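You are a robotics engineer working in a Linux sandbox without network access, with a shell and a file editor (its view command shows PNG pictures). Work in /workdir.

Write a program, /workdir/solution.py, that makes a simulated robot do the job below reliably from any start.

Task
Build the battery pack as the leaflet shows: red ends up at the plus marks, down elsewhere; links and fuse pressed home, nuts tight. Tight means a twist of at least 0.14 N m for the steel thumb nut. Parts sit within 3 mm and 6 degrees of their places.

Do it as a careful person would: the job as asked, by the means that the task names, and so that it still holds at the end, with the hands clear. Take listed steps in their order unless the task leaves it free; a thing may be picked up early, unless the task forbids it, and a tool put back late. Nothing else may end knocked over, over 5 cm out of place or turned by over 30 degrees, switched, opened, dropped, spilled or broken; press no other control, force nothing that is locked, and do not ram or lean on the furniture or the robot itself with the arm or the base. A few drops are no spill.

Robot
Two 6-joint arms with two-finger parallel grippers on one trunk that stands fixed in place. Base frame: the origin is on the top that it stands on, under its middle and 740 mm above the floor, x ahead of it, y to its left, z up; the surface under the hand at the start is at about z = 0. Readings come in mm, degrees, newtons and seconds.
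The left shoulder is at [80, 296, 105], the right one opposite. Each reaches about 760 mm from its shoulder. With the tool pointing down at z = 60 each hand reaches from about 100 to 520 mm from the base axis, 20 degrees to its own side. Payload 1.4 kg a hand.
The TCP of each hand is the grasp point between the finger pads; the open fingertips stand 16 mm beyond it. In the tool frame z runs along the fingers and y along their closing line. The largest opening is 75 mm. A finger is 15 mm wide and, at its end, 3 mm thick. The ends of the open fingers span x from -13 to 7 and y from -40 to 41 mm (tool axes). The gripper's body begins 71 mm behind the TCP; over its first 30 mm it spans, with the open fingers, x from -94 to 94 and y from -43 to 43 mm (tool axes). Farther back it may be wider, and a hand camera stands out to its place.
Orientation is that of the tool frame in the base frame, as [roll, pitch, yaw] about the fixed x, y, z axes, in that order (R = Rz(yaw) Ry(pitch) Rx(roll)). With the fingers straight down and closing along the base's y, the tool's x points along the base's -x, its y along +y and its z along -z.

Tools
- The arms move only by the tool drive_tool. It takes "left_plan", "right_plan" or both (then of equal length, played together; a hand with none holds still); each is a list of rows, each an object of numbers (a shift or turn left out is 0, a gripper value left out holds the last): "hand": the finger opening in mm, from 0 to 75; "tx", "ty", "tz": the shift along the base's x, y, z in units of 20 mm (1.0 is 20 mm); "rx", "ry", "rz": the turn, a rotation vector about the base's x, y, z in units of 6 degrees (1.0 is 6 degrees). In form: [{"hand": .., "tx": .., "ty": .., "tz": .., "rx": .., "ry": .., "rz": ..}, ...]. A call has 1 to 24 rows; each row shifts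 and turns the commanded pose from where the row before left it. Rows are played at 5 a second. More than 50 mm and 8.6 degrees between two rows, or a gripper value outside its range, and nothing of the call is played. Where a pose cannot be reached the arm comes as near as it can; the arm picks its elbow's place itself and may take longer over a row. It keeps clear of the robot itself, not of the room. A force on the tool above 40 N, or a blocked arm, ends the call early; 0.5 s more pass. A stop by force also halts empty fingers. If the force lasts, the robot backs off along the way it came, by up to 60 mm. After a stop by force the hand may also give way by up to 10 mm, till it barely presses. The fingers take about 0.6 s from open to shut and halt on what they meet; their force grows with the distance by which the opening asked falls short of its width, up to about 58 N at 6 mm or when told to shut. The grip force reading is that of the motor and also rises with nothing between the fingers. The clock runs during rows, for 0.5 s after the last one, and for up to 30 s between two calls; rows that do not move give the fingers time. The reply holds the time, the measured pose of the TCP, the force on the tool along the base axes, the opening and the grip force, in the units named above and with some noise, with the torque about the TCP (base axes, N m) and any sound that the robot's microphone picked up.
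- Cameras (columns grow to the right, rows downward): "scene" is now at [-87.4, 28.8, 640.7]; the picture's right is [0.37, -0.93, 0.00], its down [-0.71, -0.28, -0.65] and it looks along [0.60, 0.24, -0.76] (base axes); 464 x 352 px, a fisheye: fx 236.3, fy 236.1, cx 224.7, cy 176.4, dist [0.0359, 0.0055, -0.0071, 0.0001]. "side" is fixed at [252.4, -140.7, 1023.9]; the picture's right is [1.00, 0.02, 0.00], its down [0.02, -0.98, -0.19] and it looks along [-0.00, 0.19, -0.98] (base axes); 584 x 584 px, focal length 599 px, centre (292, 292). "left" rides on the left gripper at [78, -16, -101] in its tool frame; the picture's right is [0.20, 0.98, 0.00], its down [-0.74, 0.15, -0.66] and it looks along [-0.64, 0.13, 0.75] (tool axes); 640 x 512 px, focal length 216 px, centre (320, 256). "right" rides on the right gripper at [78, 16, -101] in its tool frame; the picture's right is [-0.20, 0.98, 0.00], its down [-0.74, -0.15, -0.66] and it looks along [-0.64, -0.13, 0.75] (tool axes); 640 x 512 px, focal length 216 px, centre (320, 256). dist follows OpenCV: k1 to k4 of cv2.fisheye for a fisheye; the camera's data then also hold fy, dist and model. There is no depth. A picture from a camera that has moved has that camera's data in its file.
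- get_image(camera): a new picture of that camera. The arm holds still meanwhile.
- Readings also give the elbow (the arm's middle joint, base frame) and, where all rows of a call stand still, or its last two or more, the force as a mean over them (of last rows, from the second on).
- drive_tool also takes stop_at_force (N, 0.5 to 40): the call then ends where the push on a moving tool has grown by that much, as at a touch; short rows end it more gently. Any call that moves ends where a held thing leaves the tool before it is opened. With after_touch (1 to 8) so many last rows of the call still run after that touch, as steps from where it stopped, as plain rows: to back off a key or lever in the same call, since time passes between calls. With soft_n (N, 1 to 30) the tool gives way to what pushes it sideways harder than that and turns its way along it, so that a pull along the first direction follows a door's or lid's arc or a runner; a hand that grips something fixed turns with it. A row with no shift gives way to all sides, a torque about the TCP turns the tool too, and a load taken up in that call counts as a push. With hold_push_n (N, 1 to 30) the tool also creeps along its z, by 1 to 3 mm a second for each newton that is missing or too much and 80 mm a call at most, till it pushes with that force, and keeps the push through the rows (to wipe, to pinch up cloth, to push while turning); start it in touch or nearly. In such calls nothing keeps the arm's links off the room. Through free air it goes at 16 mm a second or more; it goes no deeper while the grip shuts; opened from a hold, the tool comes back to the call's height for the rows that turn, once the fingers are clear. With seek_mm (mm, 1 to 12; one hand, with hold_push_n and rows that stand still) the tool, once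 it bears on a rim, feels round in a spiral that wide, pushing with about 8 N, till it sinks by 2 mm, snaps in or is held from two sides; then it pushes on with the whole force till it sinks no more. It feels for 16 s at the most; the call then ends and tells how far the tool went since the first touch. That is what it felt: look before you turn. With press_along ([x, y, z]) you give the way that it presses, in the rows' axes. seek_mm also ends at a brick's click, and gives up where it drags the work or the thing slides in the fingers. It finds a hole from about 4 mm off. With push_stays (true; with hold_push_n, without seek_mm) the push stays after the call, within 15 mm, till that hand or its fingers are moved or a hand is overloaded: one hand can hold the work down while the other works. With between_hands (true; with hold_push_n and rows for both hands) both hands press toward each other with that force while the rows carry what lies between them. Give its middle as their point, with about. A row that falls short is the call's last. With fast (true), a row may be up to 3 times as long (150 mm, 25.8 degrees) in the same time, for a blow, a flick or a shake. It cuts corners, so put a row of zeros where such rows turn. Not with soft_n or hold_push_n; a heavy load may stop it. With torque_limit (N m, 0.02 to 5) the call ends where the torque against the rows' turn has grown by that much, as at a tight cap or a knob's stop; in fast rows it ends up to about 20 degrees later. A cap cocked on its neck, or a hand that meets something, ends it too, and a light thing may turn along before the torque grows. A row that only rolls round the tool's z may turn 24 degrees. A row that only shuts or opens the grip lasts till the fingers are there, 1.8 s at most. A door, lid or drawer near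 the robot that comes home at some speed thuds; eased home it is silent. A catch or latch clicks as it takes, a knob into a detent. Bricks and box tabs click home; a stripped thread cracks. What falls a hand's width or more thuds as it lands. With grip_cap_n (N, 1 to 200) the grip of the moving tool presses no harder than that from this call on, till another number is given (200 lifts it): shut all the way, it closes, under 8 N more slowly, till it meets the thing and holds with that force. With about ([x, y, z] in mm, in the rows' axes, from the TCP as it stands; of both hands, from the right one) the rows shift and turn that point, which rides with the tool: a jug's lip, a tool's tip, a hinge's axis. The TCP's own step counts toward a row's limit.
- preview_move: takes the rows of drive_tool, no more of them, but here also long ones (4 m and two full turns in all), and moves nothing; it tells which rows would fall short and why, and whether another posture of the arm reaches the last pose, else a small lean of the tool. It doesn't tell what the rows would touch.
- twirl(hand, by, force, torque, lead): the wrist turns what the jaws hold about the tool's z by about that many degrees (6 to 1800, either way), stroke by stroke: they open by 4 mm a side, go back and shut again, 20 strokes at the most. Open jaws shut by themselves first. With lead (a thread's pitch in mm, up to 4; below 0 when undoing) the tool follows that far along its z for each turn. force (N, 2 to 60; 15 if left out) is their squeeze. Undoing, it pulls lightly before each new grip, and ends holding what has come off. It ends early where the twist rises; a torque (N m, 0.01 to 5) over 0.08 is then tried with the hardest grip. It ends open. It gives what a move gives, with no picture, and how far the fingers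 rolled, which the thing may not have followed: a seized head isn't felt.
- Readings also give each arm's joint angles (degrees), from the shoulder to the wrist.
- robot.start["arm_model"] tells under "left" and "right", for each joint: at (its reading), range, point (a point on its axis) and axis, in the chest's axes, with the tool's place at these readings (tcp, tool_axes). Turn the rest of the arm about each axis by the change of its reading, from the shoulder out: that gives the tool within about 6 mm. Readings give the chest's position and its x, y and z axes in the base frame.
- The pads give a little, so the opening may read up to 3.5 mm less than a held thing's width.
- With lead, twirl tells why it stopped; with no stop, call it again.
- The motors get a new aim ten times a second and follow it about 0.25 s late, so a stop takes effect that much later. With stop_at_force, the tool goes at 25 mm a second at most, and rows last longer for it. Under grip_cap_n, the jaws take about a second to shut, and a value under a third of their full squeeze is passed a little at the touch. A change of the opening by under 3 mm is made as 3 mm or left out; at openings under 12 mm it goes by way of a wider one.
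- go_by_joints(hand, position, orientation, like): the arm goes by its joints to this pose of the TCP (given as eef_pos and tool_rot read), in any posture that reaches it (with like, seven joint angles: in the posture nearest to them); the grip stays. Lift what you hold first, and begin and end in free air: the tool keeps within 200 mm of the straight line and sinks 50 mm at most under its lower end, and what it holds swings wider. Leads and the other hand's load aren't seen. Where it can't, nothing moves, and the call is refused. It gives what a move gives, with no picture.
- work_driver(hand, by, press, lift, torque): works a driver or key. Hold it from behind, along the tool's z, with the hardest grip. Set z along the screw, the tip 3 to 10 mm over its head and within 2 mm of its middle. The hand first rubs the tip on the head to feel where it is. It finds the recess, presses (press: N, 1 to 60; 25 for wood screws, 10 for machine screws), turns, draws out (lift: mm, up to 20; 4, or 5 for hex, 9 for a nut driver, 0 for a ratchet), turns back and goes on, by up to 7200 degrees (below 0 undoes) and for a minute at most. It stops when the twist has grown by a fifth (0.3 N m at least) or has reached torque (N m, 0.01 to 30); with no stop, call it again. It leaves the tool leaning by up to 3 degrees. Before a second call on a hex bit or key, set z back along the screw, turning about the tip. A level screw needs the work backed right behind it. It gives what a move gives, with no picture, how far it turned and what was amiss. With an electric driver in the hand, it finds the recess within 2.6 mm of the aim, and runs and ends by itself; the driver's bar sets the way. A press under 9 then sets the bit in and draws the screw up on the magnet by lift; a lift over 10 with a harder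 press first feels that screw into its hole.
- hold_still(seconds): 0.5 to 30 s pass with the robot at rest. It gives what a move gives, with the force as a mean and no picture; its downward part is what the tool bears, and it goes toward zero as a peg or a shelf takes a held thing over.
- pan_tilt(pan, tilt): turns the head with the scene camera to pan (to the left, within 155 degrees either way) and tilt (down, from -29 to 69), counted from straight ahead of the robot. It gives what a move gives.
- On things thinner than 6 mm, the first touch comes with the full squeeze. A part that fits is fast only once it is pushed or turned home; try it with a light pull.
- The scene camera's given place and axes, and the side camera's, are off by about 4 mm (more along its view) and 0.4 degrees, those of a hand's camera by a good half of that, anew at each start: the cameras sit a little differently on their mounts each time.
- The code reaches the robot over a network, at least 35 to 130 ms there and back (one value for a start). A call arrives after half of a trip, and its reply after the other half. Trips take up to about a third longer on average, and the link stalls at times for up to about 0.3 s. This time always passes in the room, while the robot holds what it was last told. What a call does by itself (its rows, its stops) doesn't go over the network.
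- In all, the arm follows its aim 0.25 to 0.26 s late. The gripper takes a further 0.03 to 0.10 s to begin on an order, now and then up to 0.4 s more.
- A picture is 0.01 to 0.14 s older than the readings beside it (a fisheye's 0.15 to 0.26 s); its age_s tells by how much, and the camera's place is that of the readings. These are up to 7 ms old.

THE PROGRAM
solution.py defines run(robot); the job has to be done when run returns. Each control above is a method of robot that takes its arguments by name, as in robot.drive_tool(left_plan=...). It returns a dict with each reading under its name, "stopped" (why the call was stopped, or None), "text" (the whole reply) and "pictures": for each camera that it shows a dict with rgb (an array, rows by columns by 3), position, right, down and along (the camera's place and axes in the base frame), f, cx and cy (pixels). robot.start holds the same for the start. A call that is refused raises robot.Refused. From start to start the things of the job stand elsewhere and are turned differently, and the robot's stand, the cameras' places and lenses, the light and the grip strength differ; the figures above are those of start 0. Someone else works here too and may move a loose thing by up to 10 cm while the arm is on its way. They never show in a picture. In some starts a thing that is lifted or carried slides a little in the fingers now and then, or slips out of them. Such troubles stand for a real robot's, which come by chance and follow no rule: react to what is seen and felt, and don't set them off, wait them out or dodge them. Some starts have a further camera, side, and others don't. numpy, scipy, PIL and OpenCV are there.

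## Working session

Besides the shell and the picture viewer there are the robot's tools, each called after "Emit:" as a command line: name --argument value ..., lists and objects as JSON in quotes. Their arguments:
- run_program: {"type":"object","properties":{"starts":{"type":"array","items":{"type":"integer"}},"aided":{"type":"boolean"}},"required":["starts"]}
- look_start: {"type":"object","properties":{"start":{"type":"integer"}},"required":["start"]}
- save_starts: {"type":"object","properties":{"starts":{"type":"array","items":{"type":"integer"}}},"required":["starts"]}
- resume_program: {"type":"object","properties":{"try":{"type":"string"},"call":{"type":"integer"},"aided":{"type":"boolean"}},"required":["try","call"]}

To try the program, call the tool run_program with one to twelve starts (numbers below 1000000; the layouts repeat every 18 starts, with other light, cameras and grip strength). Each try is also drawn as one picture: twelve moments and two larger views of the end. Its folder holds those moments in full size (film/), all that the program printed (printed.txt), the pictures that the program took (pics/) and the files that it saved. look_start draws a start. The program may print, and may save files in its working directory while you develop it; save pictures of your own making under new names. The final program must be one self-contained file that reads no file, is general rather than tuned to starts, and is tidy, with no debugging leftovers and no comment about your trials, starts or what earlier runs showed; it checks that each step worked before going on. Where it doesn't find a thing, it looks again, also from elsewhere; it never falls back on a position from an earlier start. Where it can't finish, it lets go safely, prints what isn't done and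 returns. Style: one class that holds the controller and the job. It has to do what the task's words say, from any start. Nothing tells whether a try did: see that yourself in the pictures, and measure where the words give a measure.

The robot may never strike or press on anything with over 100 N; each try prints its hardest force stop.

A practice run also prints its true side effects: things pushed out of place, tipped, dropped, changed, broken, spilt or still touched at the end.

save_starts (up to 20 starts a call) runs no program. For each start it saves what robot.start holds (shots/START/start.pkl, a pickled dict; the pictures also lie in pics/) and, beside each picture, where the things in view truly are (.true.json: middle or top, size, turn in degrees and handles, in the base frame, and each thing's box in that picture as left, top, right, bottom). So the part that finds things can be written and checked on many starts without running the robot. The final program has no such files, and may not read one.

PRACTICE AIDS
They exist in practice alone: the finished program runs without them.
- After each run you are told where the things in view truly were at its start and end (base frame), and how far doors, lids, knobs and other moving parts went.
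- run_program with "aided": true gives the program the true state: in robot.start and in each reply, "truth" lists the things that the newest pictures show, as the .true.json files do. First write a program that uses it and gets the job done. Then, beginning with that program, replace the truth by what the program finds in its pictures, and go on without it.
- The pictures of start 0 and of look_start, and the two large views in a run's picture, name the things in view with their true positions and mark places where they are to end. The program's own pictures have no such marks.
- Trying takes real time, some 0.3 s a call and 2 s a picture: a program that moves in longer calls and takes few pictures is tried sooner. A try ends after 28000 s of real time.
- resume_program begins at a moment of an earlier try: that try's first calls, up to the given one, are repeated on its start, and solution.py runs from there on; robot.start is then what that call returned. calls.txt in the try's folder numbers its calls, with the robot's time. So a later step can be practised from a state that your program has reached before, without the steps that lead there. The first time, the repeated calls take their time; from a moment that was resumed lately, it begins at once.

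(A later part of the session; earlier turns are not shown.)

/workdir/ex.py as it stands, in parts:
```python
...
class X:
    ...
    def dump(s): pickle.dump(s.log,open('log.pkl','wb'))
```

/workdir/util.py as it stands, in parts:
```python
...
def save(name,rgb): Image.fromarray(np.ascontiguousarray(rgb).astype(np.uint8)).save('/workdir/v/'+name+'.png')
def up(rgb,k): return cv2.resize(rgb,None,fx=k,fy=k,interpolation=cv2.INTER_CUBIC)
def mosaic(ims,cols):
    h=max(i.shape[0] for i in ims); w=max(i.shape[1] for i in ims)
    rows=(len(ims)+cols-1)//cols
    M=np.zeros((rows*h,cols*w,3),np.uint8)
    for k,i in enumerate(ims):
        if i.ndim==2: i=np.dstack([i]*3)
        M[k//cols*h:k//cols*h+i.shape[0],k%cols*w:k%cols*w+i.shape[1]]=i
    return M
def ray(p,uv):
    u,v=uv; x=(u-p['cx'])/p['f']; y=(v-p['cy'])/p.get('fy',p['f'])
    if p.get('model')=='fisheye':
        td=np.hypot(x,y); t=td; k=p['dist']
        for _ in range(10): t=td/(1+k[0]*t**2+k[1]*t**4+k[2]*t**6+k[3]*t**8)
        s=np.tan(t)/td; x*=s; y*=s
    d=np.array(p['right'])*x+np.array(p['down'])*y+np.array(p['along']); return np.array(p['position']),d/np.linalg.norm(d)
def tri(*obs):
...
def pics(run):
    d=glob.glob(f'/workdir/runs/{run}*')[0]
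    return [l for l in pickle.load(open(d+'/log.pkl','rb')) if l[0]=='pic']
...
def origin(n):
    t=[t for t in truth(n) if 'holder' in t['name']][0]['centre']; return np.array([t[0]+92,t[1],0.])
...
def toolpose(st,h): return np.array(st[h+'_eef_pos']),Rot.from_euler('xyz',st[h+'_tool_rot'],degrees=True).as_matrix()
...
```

View /workdir/v/a.png

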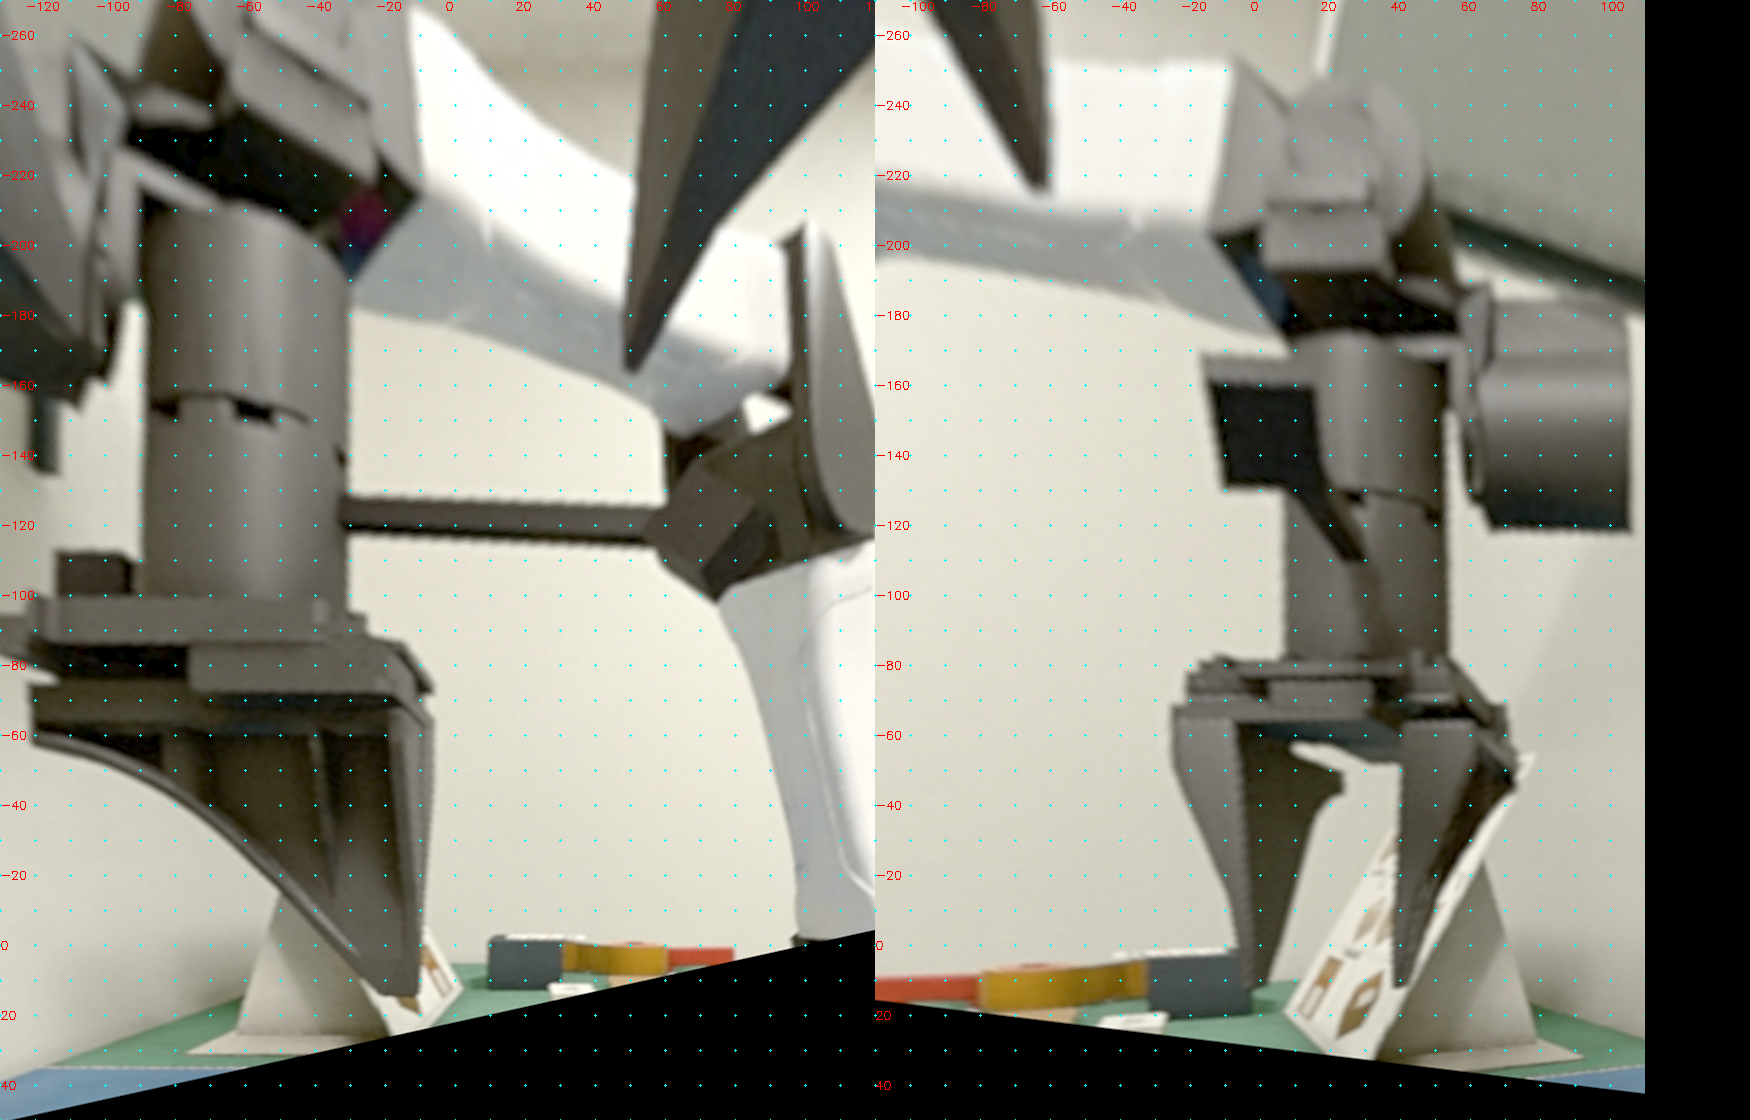

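View /workdir/v/b.png

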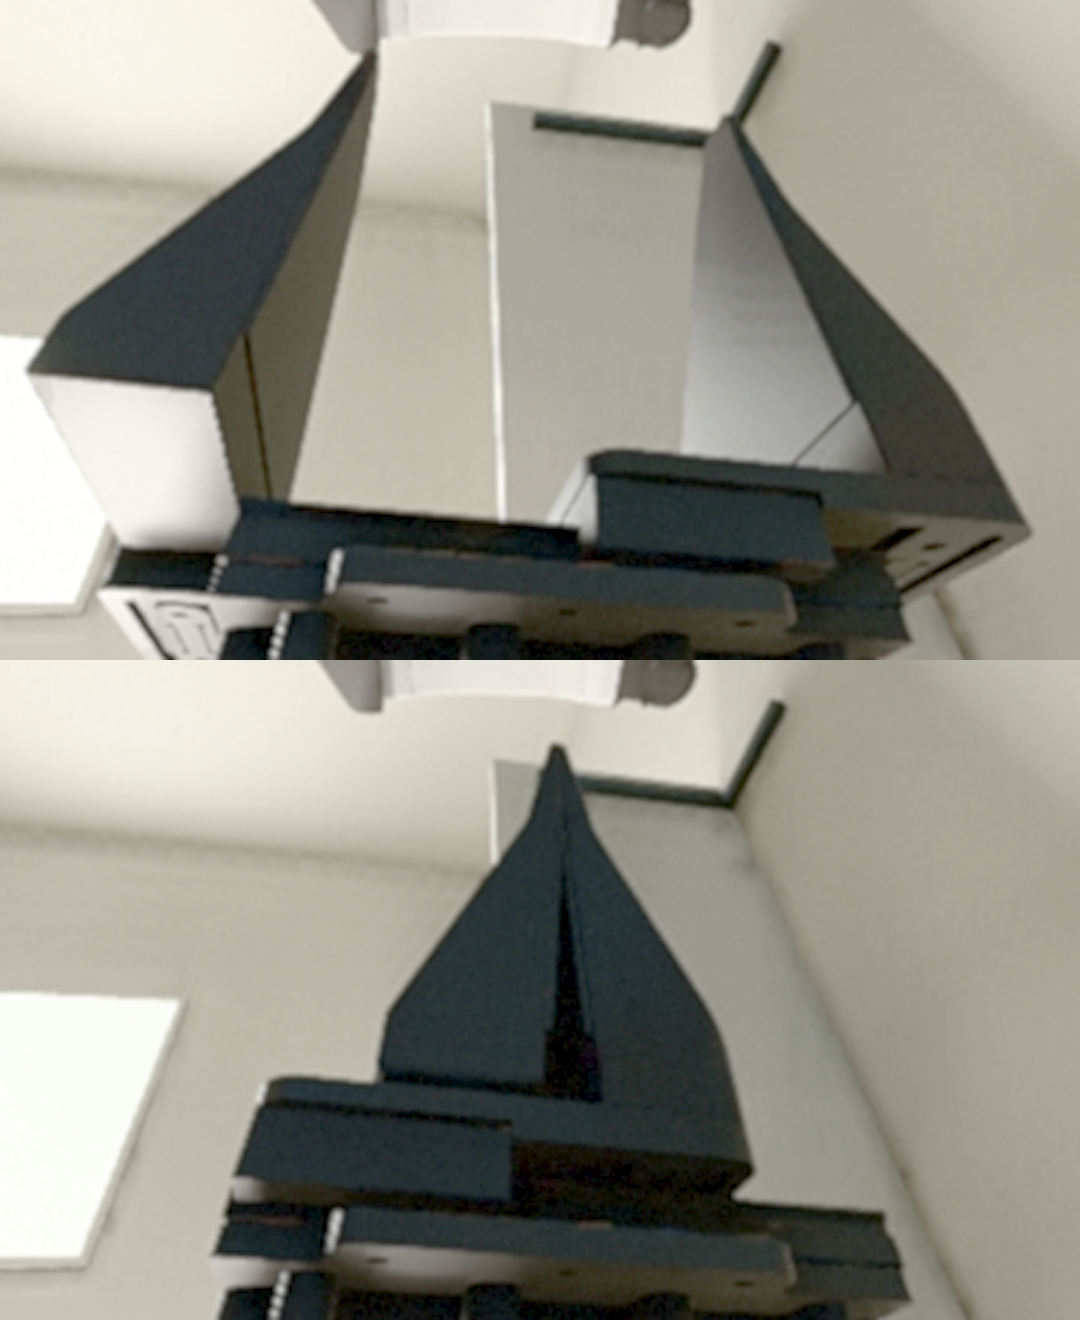

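```bash
cd /workdir; mkdir -p src; cat > src/a_geom.py <<'E'
"""Builds the battery pack of the leaflet with two arms and their hand cameras.

Lengths are in mm and angles in degrees; a pose is a 4 x 4 matrix. The "world" frame has
its origin on the table under the middle of the pack's base, with y along the pack.
"""
import itertools
from types import SimpleNamespace

import cv2
import numpy as np
from scipy.spatial.transform import Rotation

HANDS = ("left", "right")
OTHER = {"left": "right", "right": "left"}
UP = np.array([0.0, 0.0, 1.0])


# ---------------------------------------------------------------- poses

def turn(vector):
    """Rotation matrix of a rotation vector in degrees."""
    return cv2.Rodrigues(np.radians(np.asarray(vector, float)))[0]


def angles(rotation):
    """Rotation vector, in degrees, of a rotation matrix."""
    return Rotation.from_matrix(rotation).as_rotvec(degrees=True)


def pose(at=(0, 0, 0), rotation=np.eye(3)):
    result = np.eye(4)
    result[:3, :3], result[:3, 3] = rotation, at
    return result


def spin(x=0.0, y=0.0, z=0.0):
    return pose(rotation=turn([x, y, z]))


def shift(x=0.0, y=0.0, z=0.0):
    return pose((x, y, z))


def inverse(frame):
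    return pose(-frame[:3, :3].T @ frame[:3, 3], frame[:3, :3].T)


def apply(frame, points):
    return np.asarray(points, float) @ frame[:3, :3].T + frame[:3, 3]


def unit(vectors):
    vectors = np.asarray(vectors, float)
    return vectors / np.maximum(np.linalg.norm(vectors, axis=-1, keepdims=True), 1e-9)


def axes(z, x):
    """Rotation with this z axis and an x axis as near to x as can be."""
    z = unit(z)
    x = unit(np.asarray(x, float) - z * np.dot(x, z))
    return np.column_stack([x, np.cross(z, x), z])


def twist(frame):
    """Shift and rotation vector of a pose, as six numbers."""
    return np.concatenate([frame[:3, 3], angles(frame[:3, :3])])


def untwist(six):
    return pose(six[:3], turn(six[3:]))


def apart(first, second):
    """Distance and angle between two poses."""
    step = twist(inverse(first) @ second)
    return np.linalg.norm(step[:3]), np.linalg.norm(step[3:])


def between(first, second, share):
    rotation = turn(share * angles(second[:3, :3] @ first[:3, :3].T)) @ first[:3, :3]
    return pose(first[:3, 3] + share * (second[:3, 3] - first[:3, 3]), rotation)


def moved(frame, step):
    """The pose shifted by a step given in the outer frame."""
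    return pose(frame[:3, 3] + step, frame[:3, :3])


DOWN = spin(y=180)


# ---------------------------------------------------------------- arm kinematics

UPPER_ARM, FOREARM, FOREARM_BEND, WRIST = 264.0, 252.2, 13.76, 73.9
WRIST_TO_TCP = np.array([43.6, 0.0, 167.0])
ARM_FOOT = {"left": np.array([60.0, 300.0, 105.0]), "right": np.array([60.0, -300.0, 105.0])}
MIRROR = {"left": -1, "right": 1}
JOINT_LOW = np.array([-148.0, -88, 2, -88, 2, -118])
JOINT_HIGH = np.array([173.0, 118, 175, 88, 178, 118])


def about(axis, degrees):
    """Rotation matrices about one coordinate axis, for an array of angles."""
    c, s = np.cos(np.radians(degrees)), np.sin(np.radians(degrees))
    result = np.zeros(np.shape(degrees) + (3, 3))
    i, j = (axis + 1) % 3, (axis + 2) % 3
    result[..., axis, axis] = 1
    result[..., i, i], result[..., j, j], result[..., j, i], result[..., i, j] = c, c, s, -s
    return result


def chain(hand, q):
    """Tool pose, joint centres and joint axes for joint angles q (..., 6)."""
    q, side = np.asarray(q, float), MIRROR[hand]
    swing = about(2, side * q[..., 0])
    shoulder = ARM_FOOT[hand] + 20 * swing[..., 0]
    elbow = shoulder + UPPER_ARM * (swing @ about(1, q[..., 1]))[..., 2]
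    fore = swing @ about(1, q[..., 1] + q[..., 2] - FOREARM_BEND)
    knuckle = elbow + FOREARM * fore[..., 2]
    pitched = swing @ about(1, q[..., 1] + q[..., 2] + q[..., 3])
    wrist = knuckle + WRIST * pitched[..., 2]
    rotation = pitched @ about(0, side * (q[..., 4] - 90)) @ about(2, side * q[..., 5])
    tool = np.zeros(q.shape[:-1] + (4, 4))
    tool[..., :3, :3], tool[..., :3, 3], tool[..., 3, 3] = rotation, wrist + rotation @ WRIST_TO_TCP, 1
    centres = np.stack([0 * wrist + ARM_FOOT[hand], shoulder, elbow, knuckle, wrist, wrist], -2)
    lines = np.stack([side * swing[..., 2], swing[..., 1], swing[..., 1], swing[..., 1],
                      side * pitched[..., 0], side * rotation[..., 2]], -2)
    return tool, centres, lines


def joints_for(hand, tool):
    """Joint angles (..., 6) for tool poses, elbow up; NaN where the arm is too short."""
    side, rotation = MIRROR[hand], tool[..., :3, :3]
    wrist = tool[..., :3, 3] - rotation @ WRIST_TO_TCP - ARM_FOOT[hand]
    swing = np.degrees(np.arctan2(wrist[..., 1], wrist[..., 0]))
    local = about(2, -swing) @ rotation
    lean = -np.degrees(np.arcsin(np.clip(local[..., 1, 2], -1, 1)))
    pitch = np.degrees(np.arctan2(local[..., 0, 2], local[..., 2, 2])) % 360
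    rest = about(0, -lean) @ about(1, -pitch) @ local
    roll = np.degrees(np.arctan2(rest[..., 1, 0], rest[..., 0, 0]))
    out = np.hypot(wrist[..., 0], wrist[..., 1]) - 20 - WRIST * np.sin(np.radians(pitch))
    rise = wrist[..., 2] - WRIST * np.cos(np.radians(pitch))
    cosine = (out ** 2 + rise ** 2 - UPPER_ARM ** 2 - FOREARM ** 2) / (2 * UPPER_ARM * FOREARM)
    bend = np.arccos(np.where(np.abs(cosine) <= 1, cosine, np.nan))
    lift = np.degrees(np.arctan2(out, rise)
                      - np.arctan2(FOREARM * np.sin(bend), UPPER_ARM + FOREARM * np.cos(bend)))
    elbow = np.degrees(bend) + FOREARM_BEND
    return np.stack([side * swing, lift, elbow, pitch - lift - elbow, 90 + side * lean, side * roll], -1)
E
cat > src/b_model.py <<'E'


# ---------------------------------------------------------------- shapes of things

PAINT = {"mat": (50, 85, 122), "plate": (125, 128, 126), "black": (26, 24, 24), "pit": (10, 9, 9),
         "shade": (52, 54, 50), "white": (215, 208, 195), "mark": (205, 200, 200), "rail": (180, 174, 165),
         "red": (185, 32, 26), "cell": (50, 135, 175), "orange": (205, 95, 28), "green": (12, 85, 42),
         "yellow": (195, 165, 20), "fuse": (22, 88, 195), "steel": (150, 147, 140), "fins": (85, 82, 84),
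         "hand": (30, 29, 28), "paper": (205, 198, 185)}
PAINTS = list(PAINT)
PALETTE = np.array([PAINT[name] for name in PAINTS], float)


def box(x, y, z, paint, corner=0.0, edges=True):
    """A block; each of x, y, z is a range, or one number for a range about zero."""
    spans = np.array([(-s, s) if np.isscalar(s) else s for s in (x, y, z)], float)
    return SimpleNamespace(low=spans[:, 0], high=spans[:, 1], round=False, paint=paint,
                           corner=corner, edges=edges)


def rod(x, y, radius, z, paint, edges=True):
    solid = box((x - radius, x + radius), (y - radius, y + radius), z, paint, edges=edges)
    solid.round = True
    return solid


def spot(x, y, radius, z, paint):
    """A round mark or hole on a top face."""
    return rod(x, y, radius, (z, z + 0.02), paint)


def patch(x, y, z, paint):
    """A square mark or slot on a top face."""
    return box(x, y, (z, z + 0.02), paint)


def outline(solid, step):
    """Points on the edges of a solid and the edges' directions there."""
    low, high = solid.low, solid.high
    flat = high[2] - low[2] < 0.1
    points, along = [], []
    if solid.round:
        radius = (high[0] - low[0]) / 2
        a = np.linspace(0, 2 * np.pi, max(12, int(2 * np.pi * radius / step)), endpoint=False)
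        for z in (high[2],) if flat else (low[2], high[2]):
            points.append(np.c_[low[0] + radius * (1 + np.cos(a)), low[1] + radius * (1 + np.sin(a)), 0 * a + z])
            along.append(np.c_[-np.sin(a), np.cos(a), 0 * a])
        return np.vstack(points), np.vstack(along)
    for axis in range(2 if flat or solid.corner > 1 else 3):
        trim = solid.corner + 0.8
        length = high[axis] - low[axis] - 2 * trim
        if length < 0:
            continue
        count = int(length / max(step, length / 45)) + 1
        i, j = (axis + 1) % 3, (axis + 2) % 3
        for u, v in itertools.product((low[i], high[i]), (low[j], high[j])):
            line = np.zeros((count, 3))
            line[:, axis], line[:, i], line[:, j] = low[axis] + trim + length * (np.arange(count) + 0.5) / count, u, v
            if not flat or line[0, 2] == high[2]:
                points.append(line)
                along.append(np.tile(np.eye(3)[axis], (count, 1)))
    return np.vstack(points + [np.zeros((0, 3))]), np.vstack(along + [np.zeros((0, 3))])


def shape(solids, step=2.0):
    """Solids packed into arrays, with the points of their edges."""
    low, high = np.array([s.low for s in solids]), np.array([s.high for s in solids])
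    drawn = [(k, *outline(s, step)) for k, s in enumerate(solids) if s.edges]
    drawn.append((0, np.zeros((0, 3)), np.zeros((0, 3))))
    return SimpleNamespace(
        solids=solids, low=low, high=high, step=step, round=np.array([s.round for s in solids]),
        paint=np.array([PAINTS.index(s.paint) for s in solids]), bulky=high[:, 2] - low[:, 2] > 0.1,
        least=low.min(0), most=high.max(0), owner=np.concatenate([np.full(len(p), k) for k, p, _ in drawn]),
        points=np.vstack([p for _, p, _ in drawn]), along=np.vstack([a for _, _, a in drawn]))


def distance_to(form, points):
    """Signed distance from points, in the shape's frame, to the shape."""
    low, high, is_round = form.low[form.bulky], form.high[form.bulky], form.round[form.bulky]
    offset = np.abs(points[:, None] - (low + high) / 2)
    gap = offset - (high - low) / 2
    if is_round.any():
        gap[:, is_round, 0] = np.hypot(offset[:, is_round, 0], offset[:, is_round, 1]) - (high - low)[is_round, 0] / 2
        gap[:, is_round, 1] = -1e3
    outside = np.maximum(gap, 0)
    return (np.sqrt(np.einsum("ijk,ijk->ij", outside, outside)) + np.minimum(gap.max(2), 0)).min(1)


def trace(bodies, origin, rays):
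    """First hit of each ray among (shape, pose) bodies: its range, paint and body."""
    reach, paint, which = np.full(len(rays), 1e5), np.zeros(len(rays), int), np.full(len(rays), -1)
    for number, (form, frame) in enumerate(bodies):
        start = (origin - frame[:3, 3]) @ frame[:3, :3]
        way = rays @ frame[:3, :3] + 1e-12
        a, b = (form.least - start) / way, (form.most - start) / way
        enter, leave = np.minimum(a, b).max(1), np.maximum(a, b).min(1)
        near = np.flatnonzero((enter <= leave) & (leave > 0) & (enter < reach))
        if not len(near):
            continue
        way = way[near]
        spans = []
        for axis in range(3):
            a = (form.low[:, axis] - start[axis]) / way[:, axis, None]
            b = (form.high[:, axis] - start[axis]) / way[:, axis, None]
            spans.append((np.minimum(a, b), np.maximum(a, b)))
        enter, leave = np.maximum(spans[0][0], spans[1][0]), np.minimum(spans[0][1], spans[1][1])
        if form.round.any():
            low, high = form.low[form.round, :2], form.high[form.round, :2]
            centre, flat = (low + high) / 2 - start[:2], (way[:, :2] ** 2).sum(1)[:, None]
            middle = way[:, :2] @ centre.T / flat
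            half = middle ** 2 - ((centre ** 2).sum(1) - (high - low)[:, 0] ** 2 / 4) / flat
            half = np.where(half > 0, np.sqrt(np.abs(half)), -1.0)
            enter[:, form.round], leave[:, form.round] = middle - half, middle + half
        enter, leave = np.maximum(enter, spans[2][0]), np.minimum(leave, spans[2][1])
        enter[(enter > leave) | (enter < 1)] = 1e6
        first = enter.argmin(1)
        hit = enter[np.arange(len(near)), first]
        closer = hit < reach[near]
        near = near[closer]
        reach[near], paint[near], which[near] = hit[closer], form.paint[first[closer]], number
    return reach, paint, which


#MODEL
E
cat > src/c_vision.py <<'E'


# ---------------------------------------------------------------- pictures

def make_view(picture, frame):
    """A picture with its camera; the frame has x to the right, y down and z along the view."""
    return SimpleNamespace(image=picture["rgb"].astype(np.float32), frame=frame, gain=np.ones(3),
                           f=picture["f"], centre=np.array([picture["cx"], picture["cy"]]) - 0.5,
                           bend=picture.get("dist") if picture.get("model") == "fisheye" else None, own=[])


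def camera_frame(picture):
    return pose(picture["position"], axes(picture["along"], picture["right"]))


def fisheye_radius(view, angle):
    return angle * (1 + sum(k * angle ** (2 * i + 2) for i, k in enumerate(view.bend)))


def pixels(view, points):
    """Pixel places of world points; far outside the picture for what lies behind."""
    local = (points - view.frame[:3, 3]) @ view.frame[:3, :3]
    if view.bend is None:
        scale = 1 / np.maximum(local[..., 2], 1e-3)
    else:
        off = np.maximum(np.hypot(local[..., 0], local[..., 1]), 1e-6)
        scale = fisheye_radius(view, np.arctan2(off, local[..., 2])) / off
    return view.centre + view.f * local[..., :2] * scale[..., None]


def rays_of(view, places):
    flat = (np.asarray(places, float) - view.centre) / view.f
    if view.bend is not None:
        radius = np.maximum(np.linalg.norm(flat, axis=-1, keepdims=True), 1e-6)
        angle = radius
        for _ in range(5):
            angle = angle * radius / fisheye_radius(view, angle)
        flat = flat * np.tan(np.minimum(angle, 1.5)) / radius
    return unit(np.concatenate([flat, np.ones_like(flat[..., :1])], -1)) @ view.frame[:3, :3].T


def on_level(view, places, height):
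    """World points at this height that the pixels show."""
    rays, eye = rays_of(view, places), view.frame[:3, 3]
    return eye + rays * ((height - eye[2]) / np.minimum(rays[..., 2], -1e-3))[..., None]


def in_picture(view, places, border=3):
    size = np.array(view.image.shape[1::-1])
    return ((places > border) & (places < size - 1 - border)).all(-1)


def sample(image, places):
    places = np.clip(places, -10, 2000).astype(np.float32)
    rows = places.reshape(-1, places.shape[-2], 2)
    found = cv2.remap(image, rows[..., 0], rows[..., 1], cv2.INTER_LINEAR, borderMode=cv2.BORDER_REPLICATE)
    return found.reshape(places.shape[:-1] + image.shape[2:])


def body_edges(form, frame, eye):
    """Edge points of a body in the world, with the outlines of its rods as seen from the eye."""
    points, along, owner = [form.points], [form.along], [form.owner]
    local = apply(inverse(frame), eye)
    for k in np.flatnonzero(form.round & form.bulky):
        low, high = form.low[k], form.high[k]
        centre, radius = (low + high)[:2] / 2, (high[0] - low[0]) / 2
        away = local[:2] - centre
        if not form.solids[k].edges or np.hypot(*away) < 1.2 * radius or high[2] - low[2] < 3:
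            continue
        z = np.linspace(low[2] + 1, high[2] - 1, int((high[2] - low[2]) / form.step) + 1)
        for side in (-1, 1):
            a = np.arctan2(away[1], away[0]) + side * np.arccos(radius / np.hypot(*away))
            points.append(np.c_[np.tile(centre + radius * np.array([np.cos(a), np.sin(a)]), (len(z), 1)), z])
            along.append(np.tile(UP, (len(z), 1)))
            owner.append(np.full(len(z), k))
    return apply(frame, np.vstack(points)), np.vstack(along) @ frame[:3, :3].T, np.concatenate(owner)


def seen_edges(view, bodies, others):
    """The edges of the bodies that the view should show, with the paints on both sides."""
    eye = view.frame[:3, 3]
    found = [body_edges(form, frame, eye) for form, frame in bodies]
    points, along, solid = (np.concatenate(column) for column in zip(*found))
    body = np.concatenate([np.full(len(f[0]), k) for k, f in enumerate(found)])
    at = pixels(view, points)
    run = pixels(view, points + 0.2 * along) - at
    length = np.linalg.norm(run, axis=1) * 5 * np.linalg.norm(points - eye, axis=1) / view.f
    keep = in_picture(view, at, 5) & (length > 0.15)
    points, along, at, run, body, solid = (x[keep] for x in (points, along, at, run, body, solid))
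    normal = unit(run[:, ::-1] * (1, -1))
    everything = list(bodies) + list(others) + view.own
    steps = np.array([0.0, -1.0, 1.0, -2.5, 2.5])
    reach, paint, which = (x.reshape(5, -1) for x in trace(
        everything, eye, rays_of(view, at + steps[:, None, None] * normal).reshape(-1, 3)))
    depth = np.linalg.norm(points - eye, axis=1)
    hand = which >= len(bodies) + len(others)
    keep = (reach[0] > depth - 0.6) & (paint[1] != paint[2]) & ~(hand & (reach < depth + 3)).any(0)
    keep &= (reach[1:3] > depth - 12).all(0) & (which[1:3] == body).any(0)
    keep &= np.linalg.norm(PALETTE[paint[2]] - PALETTE[paint[1]], axis=1) > 30
    clean = (paint[1] == paint[3]) & (paint[2] == paint[4])
    return SimpleNamespace(points=points[keep], normal=normal[keep], before=paint[1][keep], after=paint[2][keep],
                           clean=clean[keep], body=body[keep], solid=solid[keep], along=along[keep])


def edge_strength(image, view, edges, at, gap):
    """How like the expected change of paint the picture is across these places: 0 to 1."""
    before, after = (sample(image, at + s * gap * edges.normal) / view.gain for s in (-1, 1))
    want = PALETTE[edges.after] - PALETTE[edges.before]
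    change = after - before
    share = (change * want).sum(-1) / (want ** 2).sum(-1)
    agreement = share * np.linalg.norm(want, axis=-1) / (np.linalg.norm(change, axis=-1) + 4)
    return np.clip(2 * share, 0, 1) * np.clip(agreement, 0, 1) ** 2


def measure_edges(view, edges, at, span):
    """Offsets in pixels from these places to the edges in the picture, and their weights."""
    steps = np.arange(-span - 1.5, span + 1.6, 0.5)
    line = at[:, None] + steps[:, None] * edges.normal[:, None]
    beside = 0.7 * edges.normal[:, None, ::-1] * (1, -1)
    colours = (sample(view.image, line + beside) + sample(view.image, line - beside)) / (2 * view.gain)
    want = PALETTE[edges.after] - PALETTE[edges.before]
    size = np.linalg.norm(want, axis=1)[:, None]
    level = np.einsum("nkc,nc->nk", colours, want) / size ** 2
    slope = (level[:, 4:] + level[:, 3:-1] - level[:, 1:-3] - level[:, :-4]) / 2
    wide = level[:, 6:] - level[:, :-6]
    agreement = wide * size / (np.linalg.norm(colours[:, 6:] - colours[:, :-6], axis=2) + 4)
    likeness = np.clip(agreement, 0, 1) ** 2
    inner = slope[:, 1:-1]
    peak = (inner >= slope[:, :-2]) & (inner > slope[:, 2:])
    nearness = np.exp(-0.5 * (steps[3:-3] / (0.8 * span)) ** 2)
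    merit = peak * np.sqrt(np.clip(inner, 0, 0.8)) * likeness * nearness
    best, row = merit.argmax(1), np.arange(len(at))
    a, b, c = slope[row, best], slope[row, best + 1], slope[row, best + 2]
    offset = steps[3:-3][best] + 0.25 * np.clip((a - c) / np.minimum(a - 2 * b + c, -1e-6), -1, 1)
    weight = (merit[row, best] > 0) * np.clip(4 * b - 0.3, 0, 1) * likeness[row, best]
    return offset, weight * np.clip(size[:, 0] / 90, 0.3, 1) * np.where(edges.clean, 1, 0.3)


def balance(view, edges):
    """Sets the picture's colour gain from the plate beside its edges."""
    at = pixels(view, edges.points)
    found = [sample(view.image, at[side == PAINTS.index("plate")] + 4 * s * edges.normal[side == PAINTS.index("plate")])
             for s, side in ((-1, edges.before), (1, edges.after)) if (side == PAINTS.index("plate")).sum() > 15]
    if found:
        view.gain = np.maximum(np.percentile(np.vstack(found), 60, axis=0) / PAINT["plate"], 0.2)


def edge_slopes(view, edges, points, frame):
    """How far each edge moves across itself, in pixels, per mm and degree that the frame moves."""
    at = pixels(view, points)
    push = np.stack([((pixels(view, points + 0.1 * frame[:3, k]) - at) * edges.normal).sum(1) * 10
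                     for k in range(3)], 1)
    return at, np.hstack([push, np.radians(np.cross(apply(inverse(frame), points), push))])


def align(views, bodies, others, frame, spread, spans):
    """Moves a frame that carries the bodies until their edges lie on those in the views.

    The spread gives the doubt in the frame's six freedoms, in its own axes. The result holds
    the new frame, its covariance and the share of the expected edges that was found.
    """
    prior = np.diag(1 / np.square(spread, dtype=float)) if np.ndim(spread) == 1 else np.linalg.inv(spread)
    now, known, score, count = frame, prior, 0.0, 0
    for span in spans:
        carry = now @ inverse(frame)
        placed = [(form, carry @ place) for form, place in bodies]
        rows = []
        for view in views:
            edges = seen_edges(view, placed, others)
            if len(edges.points):
                at, slopes = edge_slopes(view, edges, edges.points, now)
                rows.append((slopes, *measure_edges(view, edges, at, span), np.where(edges.clean, 1, 0.3)))
        if not rows:
            break
        slopes, offset, weight, due = (np.concatenate(column) for column in zip(*rows))
        drift, step = twist(inverse(frame) @ now), np.zeros(6)
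        for scale in np.geomspace(0.7 * span, max(0.45, 0.15 * span), 6):
            left = offset - slopes @ step
            trust = weight / (1 + (left / scale) ** 2) ** 2 / (1.5 * scale) ** 2
            known = prior + (slopes.T * trust) @ slopes
            step = np.linalg.solve(known, slopes.T @ (trust * offset) - prior @ drift)
        now = now @ untwist(step)
        good = np.clip(4 * weight, 0, 1) * np.exp(-0.5 * ((offset - slopes @ step) / 0.8) ** 2)
        score, count = (good * due).sum() / due.sum(), due.sum()
    return SimpleNamespace(frame=now, cover=np.linalg.inv(known), score=score, count=count)


def best_shift(view, bodies, others, frame, steps, blur):
    """The frame moved by the one of these twists that best lays the bodies' edges on the picture."""
    edges = seen_edges(view, bodies, others)
    if len(edges.points) < 5:
        return frame
    few = np.linspace(0, len(edges.points) - 1, min(350, len(edges.points))).astype(int)
    edges = SimpleNamespace(**{name: value[few] for name, value in vars(edges).items()})
    local = apply(inverse(frame), edges.points)
    turns = Rotation.from_rotvec(steps[:, 3:], degrees=True).as_matrix()
    at = pixels(view, apply(frame, np.einsum("hij,nj->hni", turns, local) + steps[:, None, :3]))
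    strength = edge_strength(cv2.GaussianBlur(view.image, (0, 0), 0.5 * blur), view, edges, at, blur)
    return frame @ untwist(steps[strength.mean(1).argmax()])


def grid(*ranges):
    """All twists with each freedom in (-limit, limit); a range is (limit, count) or 0."""
    return np.array(list(itertools.product(*[np.linspace(-r[0], r[0], r[1]) if r else [0.0] for r in ranges])))
E
cat > src/model0.py <<'E'
G=dict(px0=-133,px1=107,py=270,bx=43,by=85,bz=28,hx=18,hy=14,hr=9.4,mx=35,mr=6,rx0=43.3,rx1=51,ry=51,rz=18,sx=26,sy0=85.3,sy1=93.5,
 kx0=-103,kx1=83,ky0=162,ky1=248,kz=20,kr=9.7,khx=-79,khy=183,lx=-85,ly=-130,lp=38,lhx=11,lhy=7,lz=18,fx=2,fy=-233,fhx=6.5,fhy=13.5,fz=18,
 sty=72,stz0=70,stz1=112,wz=26,wr=9.3,wsr=3.3,wsx=4.7,wsy=2.5,wx=-92,ox=80,oz=20,osr=3.3)
def build(g):
    g=SimpleNamespace(**g); S={}
    S['table']=shape([box((-600,420),(-1200,700),(-30,0),'mat',edges=False)])
    S['plate']=shape([box((g.px0,g.px1),g.py,(0,10),'plate',6)],5)
    seats=[(sx*g.hx,k*g.hy,(sx>0)==(k in (1,-3))) for sx in (-1,1) for k in (-3,-1,1,3)]
    S['base']=shape([box(g.bx,g.by,(10,g.bz),'black',5)]+[spot(x,y,g.hr,g.bz,'pit') for x,y,_ in seats]+[spot(np.sign(x)*g.mx,y,g.mr,g.bz,'red' if p else 'mark') for x,y,p in seats]
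       +[box(sorted((s*g.rx0,s*g.rx1)),g.ry,(10,g.rz),'rail',1) for s in (-1,1)]+[box(g.sx,sorted((s*g.sy0,s*g.sy1)),(10,g.rz),'rail',1) for s in (-1,1)],3)
    S['studs']=shape([r for s in (-1,1) for r in (rod(0,s*g.sty,5,(g.bz,g.stz0),'steel',False),rod(0,s*g.sty,3,(g.stz0,g.stz1),'steel',False))])
    S['rack']=shape([box((g.kx0,g.kx1),(g.ky0,g.ky1),(10,g.kz),'black',4)],4)
    S['sockets']=shape([box((g.lx-g.lhx,g.lx+g.lhx),(g.ly-k*g.lp-g.lhy,g.ly-k*g.lp+g.lhy),(10,g.lz),'black',1) for k in range(4)]+[box((g.fx-g.fhx,g.fx+g.fhx),(g.fy-g.fhy,g.fy+g.fhy),(10,g.fz),'black',1)],2.5)
    B=[(s,np.eye(4)) for s in S.values()]
    B.append((shape([box(30,82,(18,g.wz),'white',3)]+[spot(x,y,g.wr,g.wz,'shade') for x,y,_ in seats]+[spot(0,s*g.sty,g.wsr,g.wz,'shade') for s in (-1,1)]+[patch(g.wsx,(k*g.hy-g.wsy,k*g.hy+g.wsy),g.wz,'shade') for k in (-3,-1,1,3)],3),shift(g.wx)))
    B.append((shape([box(20,82,(18,g.oz),'green',1),box((-13,13),15,(20,32),'fins',edges=False),box((-4,14),(41,51),(20,30),'yellow',edges=False)],3),shift(g.ox)))
    return B
def gripper(width):
    sol=[box((-94,8),45,(-100,-64),'hand',edges=False),rod(-44,0,31,(-200,-100),'hand',False)]
    for z in np.arange(-64,16,8.):
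        t=np.interp(z,[-64,-55,-30,-5,16],[23,23,15,6.5,3]); b=np.interp(z,[-58,-50,-36,-18,-5,6,16],[-94,-75,-52,-34,-22,-13,-5])
        for s in (-1,1): sol.append(box((b,8),sorted((s*width/2,s*(width/2+t))),(z,z+8),'hand',edges=False))
    return shape(sol)
E
cat > dev.py <<'E'
from util import *
import util
for f in ('a_geom','b_model','c_vision','model0'): exec(open(f'/workdir/src/{f}.py').read())
def rd(st,h): return pose(*toolpose(st,h))
def q6(st,h): return np.array(st[h+'_joint angles'])[[0,1,3,4,5,6]]
def draw(view,bodies,others=(),k=2):
    im=up((view.image/view.gain).clip(0,255).astype(np.uint8),k); e=seen_edges(view,bodies,others); at=pixels(view,e.points)
    if len(at):
      off,w=measure_edges(view,e,at,2)
      for p,o,ww in zip(at,off,w): cv2.circle(im,tuple(np.round(((p+.5)*k-.5)*16).astype(int)),10,(0,255,0) if ww>.1 and abs(o)<.8 else (255,0,255),-1,cv2.LINE_AA,4)
    return im
E
cat > t1.py <<'E'
from dev import *
import time
B=build(G); out=[]; ims=[]
for run,n in (('005_start11',11),('005_start29',11),('005_start5',5)):
  L=pics(run); W=shift(*-origin(n))
  for i,l in enumerate(L):
    if i<18: continue
    h=l[1]; P=l[2]['pictures'][h]; tool=W@rd(l[3],h); v=make_view(P,W@camera_frame(P)); mount=inverse(tool)@v.frame
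    grip=gripper(l[3][h+'_width']); v.own=[(grip,tool)]; t=time.time()
    v.gain[:]=1
    f=best_shift(v,B,[],tool,grid(0,0,0,(7,13),(7,13),(6,7)),4)
    def rebase(f):
        global tool
        tool=tool@inverse(f)@tool; v.frame=tool@mount; v.own=[(grip,tool)]
    rebase(f); rebase(best_shift(v,B,[],tool,grid((8,5),(8,5),(8,3),(2,3),(2,3),(2,3)),3))
    balance(v,seen_edges(v,B,[]))
    r=align([v],B,[],tool,[10,10,10,5,5,5],(8,6,4,3,2,2)); rebase(r.frame)
    e=twist(inverse(W@rd(l[3],h))@tool)
    if i%6==0: print(run,i,h,np.round(e,1),'%.2f %d %.1fs'%(r.score,r.count,time.time()-t))
    out.append(dict(run=run,n=n,i=i,h=h,tool=tool,mount=mount,score=r.score,cover=r.cover,st=l[3],gain=v.gain,cmd=l[4][h]))
    if i in (20,50) and n==11: ims.append(draw(v,B,k=1.5))
pickle.dump(out,open('reg.pkl','wb')); save('a',mosaic(ims,2)); print(np.sort([o['score'] for o in out]).round(2)[::6])
E
python3 t1.py
```

```text
005_start11 18 left [ 0.5 -3.7 -2.8  0.6 -1.2  0.2] 0.57 834 0.4s
005_start11 24 left [ 3.1 -1.1 -2.1  1.3 -0.8  0.4] 0.63 961 0.3s
005_start11 30 left [-1.  -2.6  0.5  1.1 -0.9  0.2] 0.61 1067 0.3s
005_start11 36 left [ 1.2 -3.4 -0.6  1.  -1.1 -0.5] 0.65 1117 0.3s
005_start11 42 left [ 2.4 -2.9 -1.9  1.2 -0.9  0.1] 0.68 843 0.3s
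005_start11 48 right [10.1  6.7 -8.4 -2.1 -2.   1.2] 0.58 703 0.3s
005_start11 54 right [-5.8  4.5 -3.7  2.2 -2.1 -0.6] 0.66 931 0.3s
005_start11 60 right [-15.2  -3.3  -9.3   2.8   1.1   1.1] 0.73 986 0.3s
005_start11 66 right [ 7.5  6.9 -1.3 -1.3 -3.4 -1. ] 0.66 954 0.3s
005_start29 18 left [-1.6 -1.8 -1.2  1.  -0.6  0.6] 0.57 843 0.3s
005_start29 24 left [ 1.8 -0.7 -0.8  1.3 -0.3  0.6] 0.68 968 0.3s
005_start29 30 left [-0.4 -2.9  0.7  0.8 -0.8 -0. ] 0.66 1059 0.3s
005_start29 36 left [-0.4 -2.5  0.5  1.1 -0.7 -0.2] 0.65 1119 0.3s
005_start29 42 left [ 1.  -2.1 -0.7  1.3 -0.5  0.3] 0.69 840 0.3s
005_start29 48 right [11.6  6.  -7.1 -1.8 -1.7  0.9] 0.58 709 0.3s
005_start29 54 right [-6.8  3.2 -4.5  2.6 -1.9 -1.3] 0.69 930 0.3s
005_start29 60 right [-14.1  -4.9  -8.    3.2   1.1   0.8] 0.76 977 0.4s
005_start29 66 right [ 7.8  6.5  0.1 -1.  -3.  -1.2] 0.66 950 0.3s
005_start5 18 left [ 3.5 -6.1 -4.2  1.  -1.6 -2.1] 0.48 506 0.3s
005_start5 24 left [ 5.4 -6.1 -4.2  2.1 -0.8 -1.2] 0.63 847 0.3s
005_start5 30 left [ 3.5 -7.9 -1.2  0.6 -1.6 -2.2] 0.62 1109 0.3s
005_start5 36 left [ 3.9 -9.  -0.8  1.  -1.5 -2.6] 0.66 1066 0.3s
005_start5 42 left [ 4.3 -5.8 -3.9  1.8 -0.7 -2.3] 0.62 519 0.2s
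005_start5 48 right [ 2.8 -2.2  4.9  0.9  0.8  2. ] 0.57 555 0.3s
005_start5 54 right [2.9 2.5 4.  0.1 0.5 1.1] 0.58 910 0.3s
005_start5 60 right [-3.1  5.7  6.6 -1.3  0.9  1.8] 0.65 950 0.3s
005_start5 66 right [ 2.8 -2.1  4.7  0.6 -0.2  1.2] 0.62 989 0.3s
[0.41 0.55 0.57 0.58 0.59 0.6  0.61 0.61 0.62 0.63 0.63 0.64 0.65 0.65
 0.66 0.66 0.67 0.67 0.68 0.68 0.69 0.7  0.71 0.72 0.74]
```

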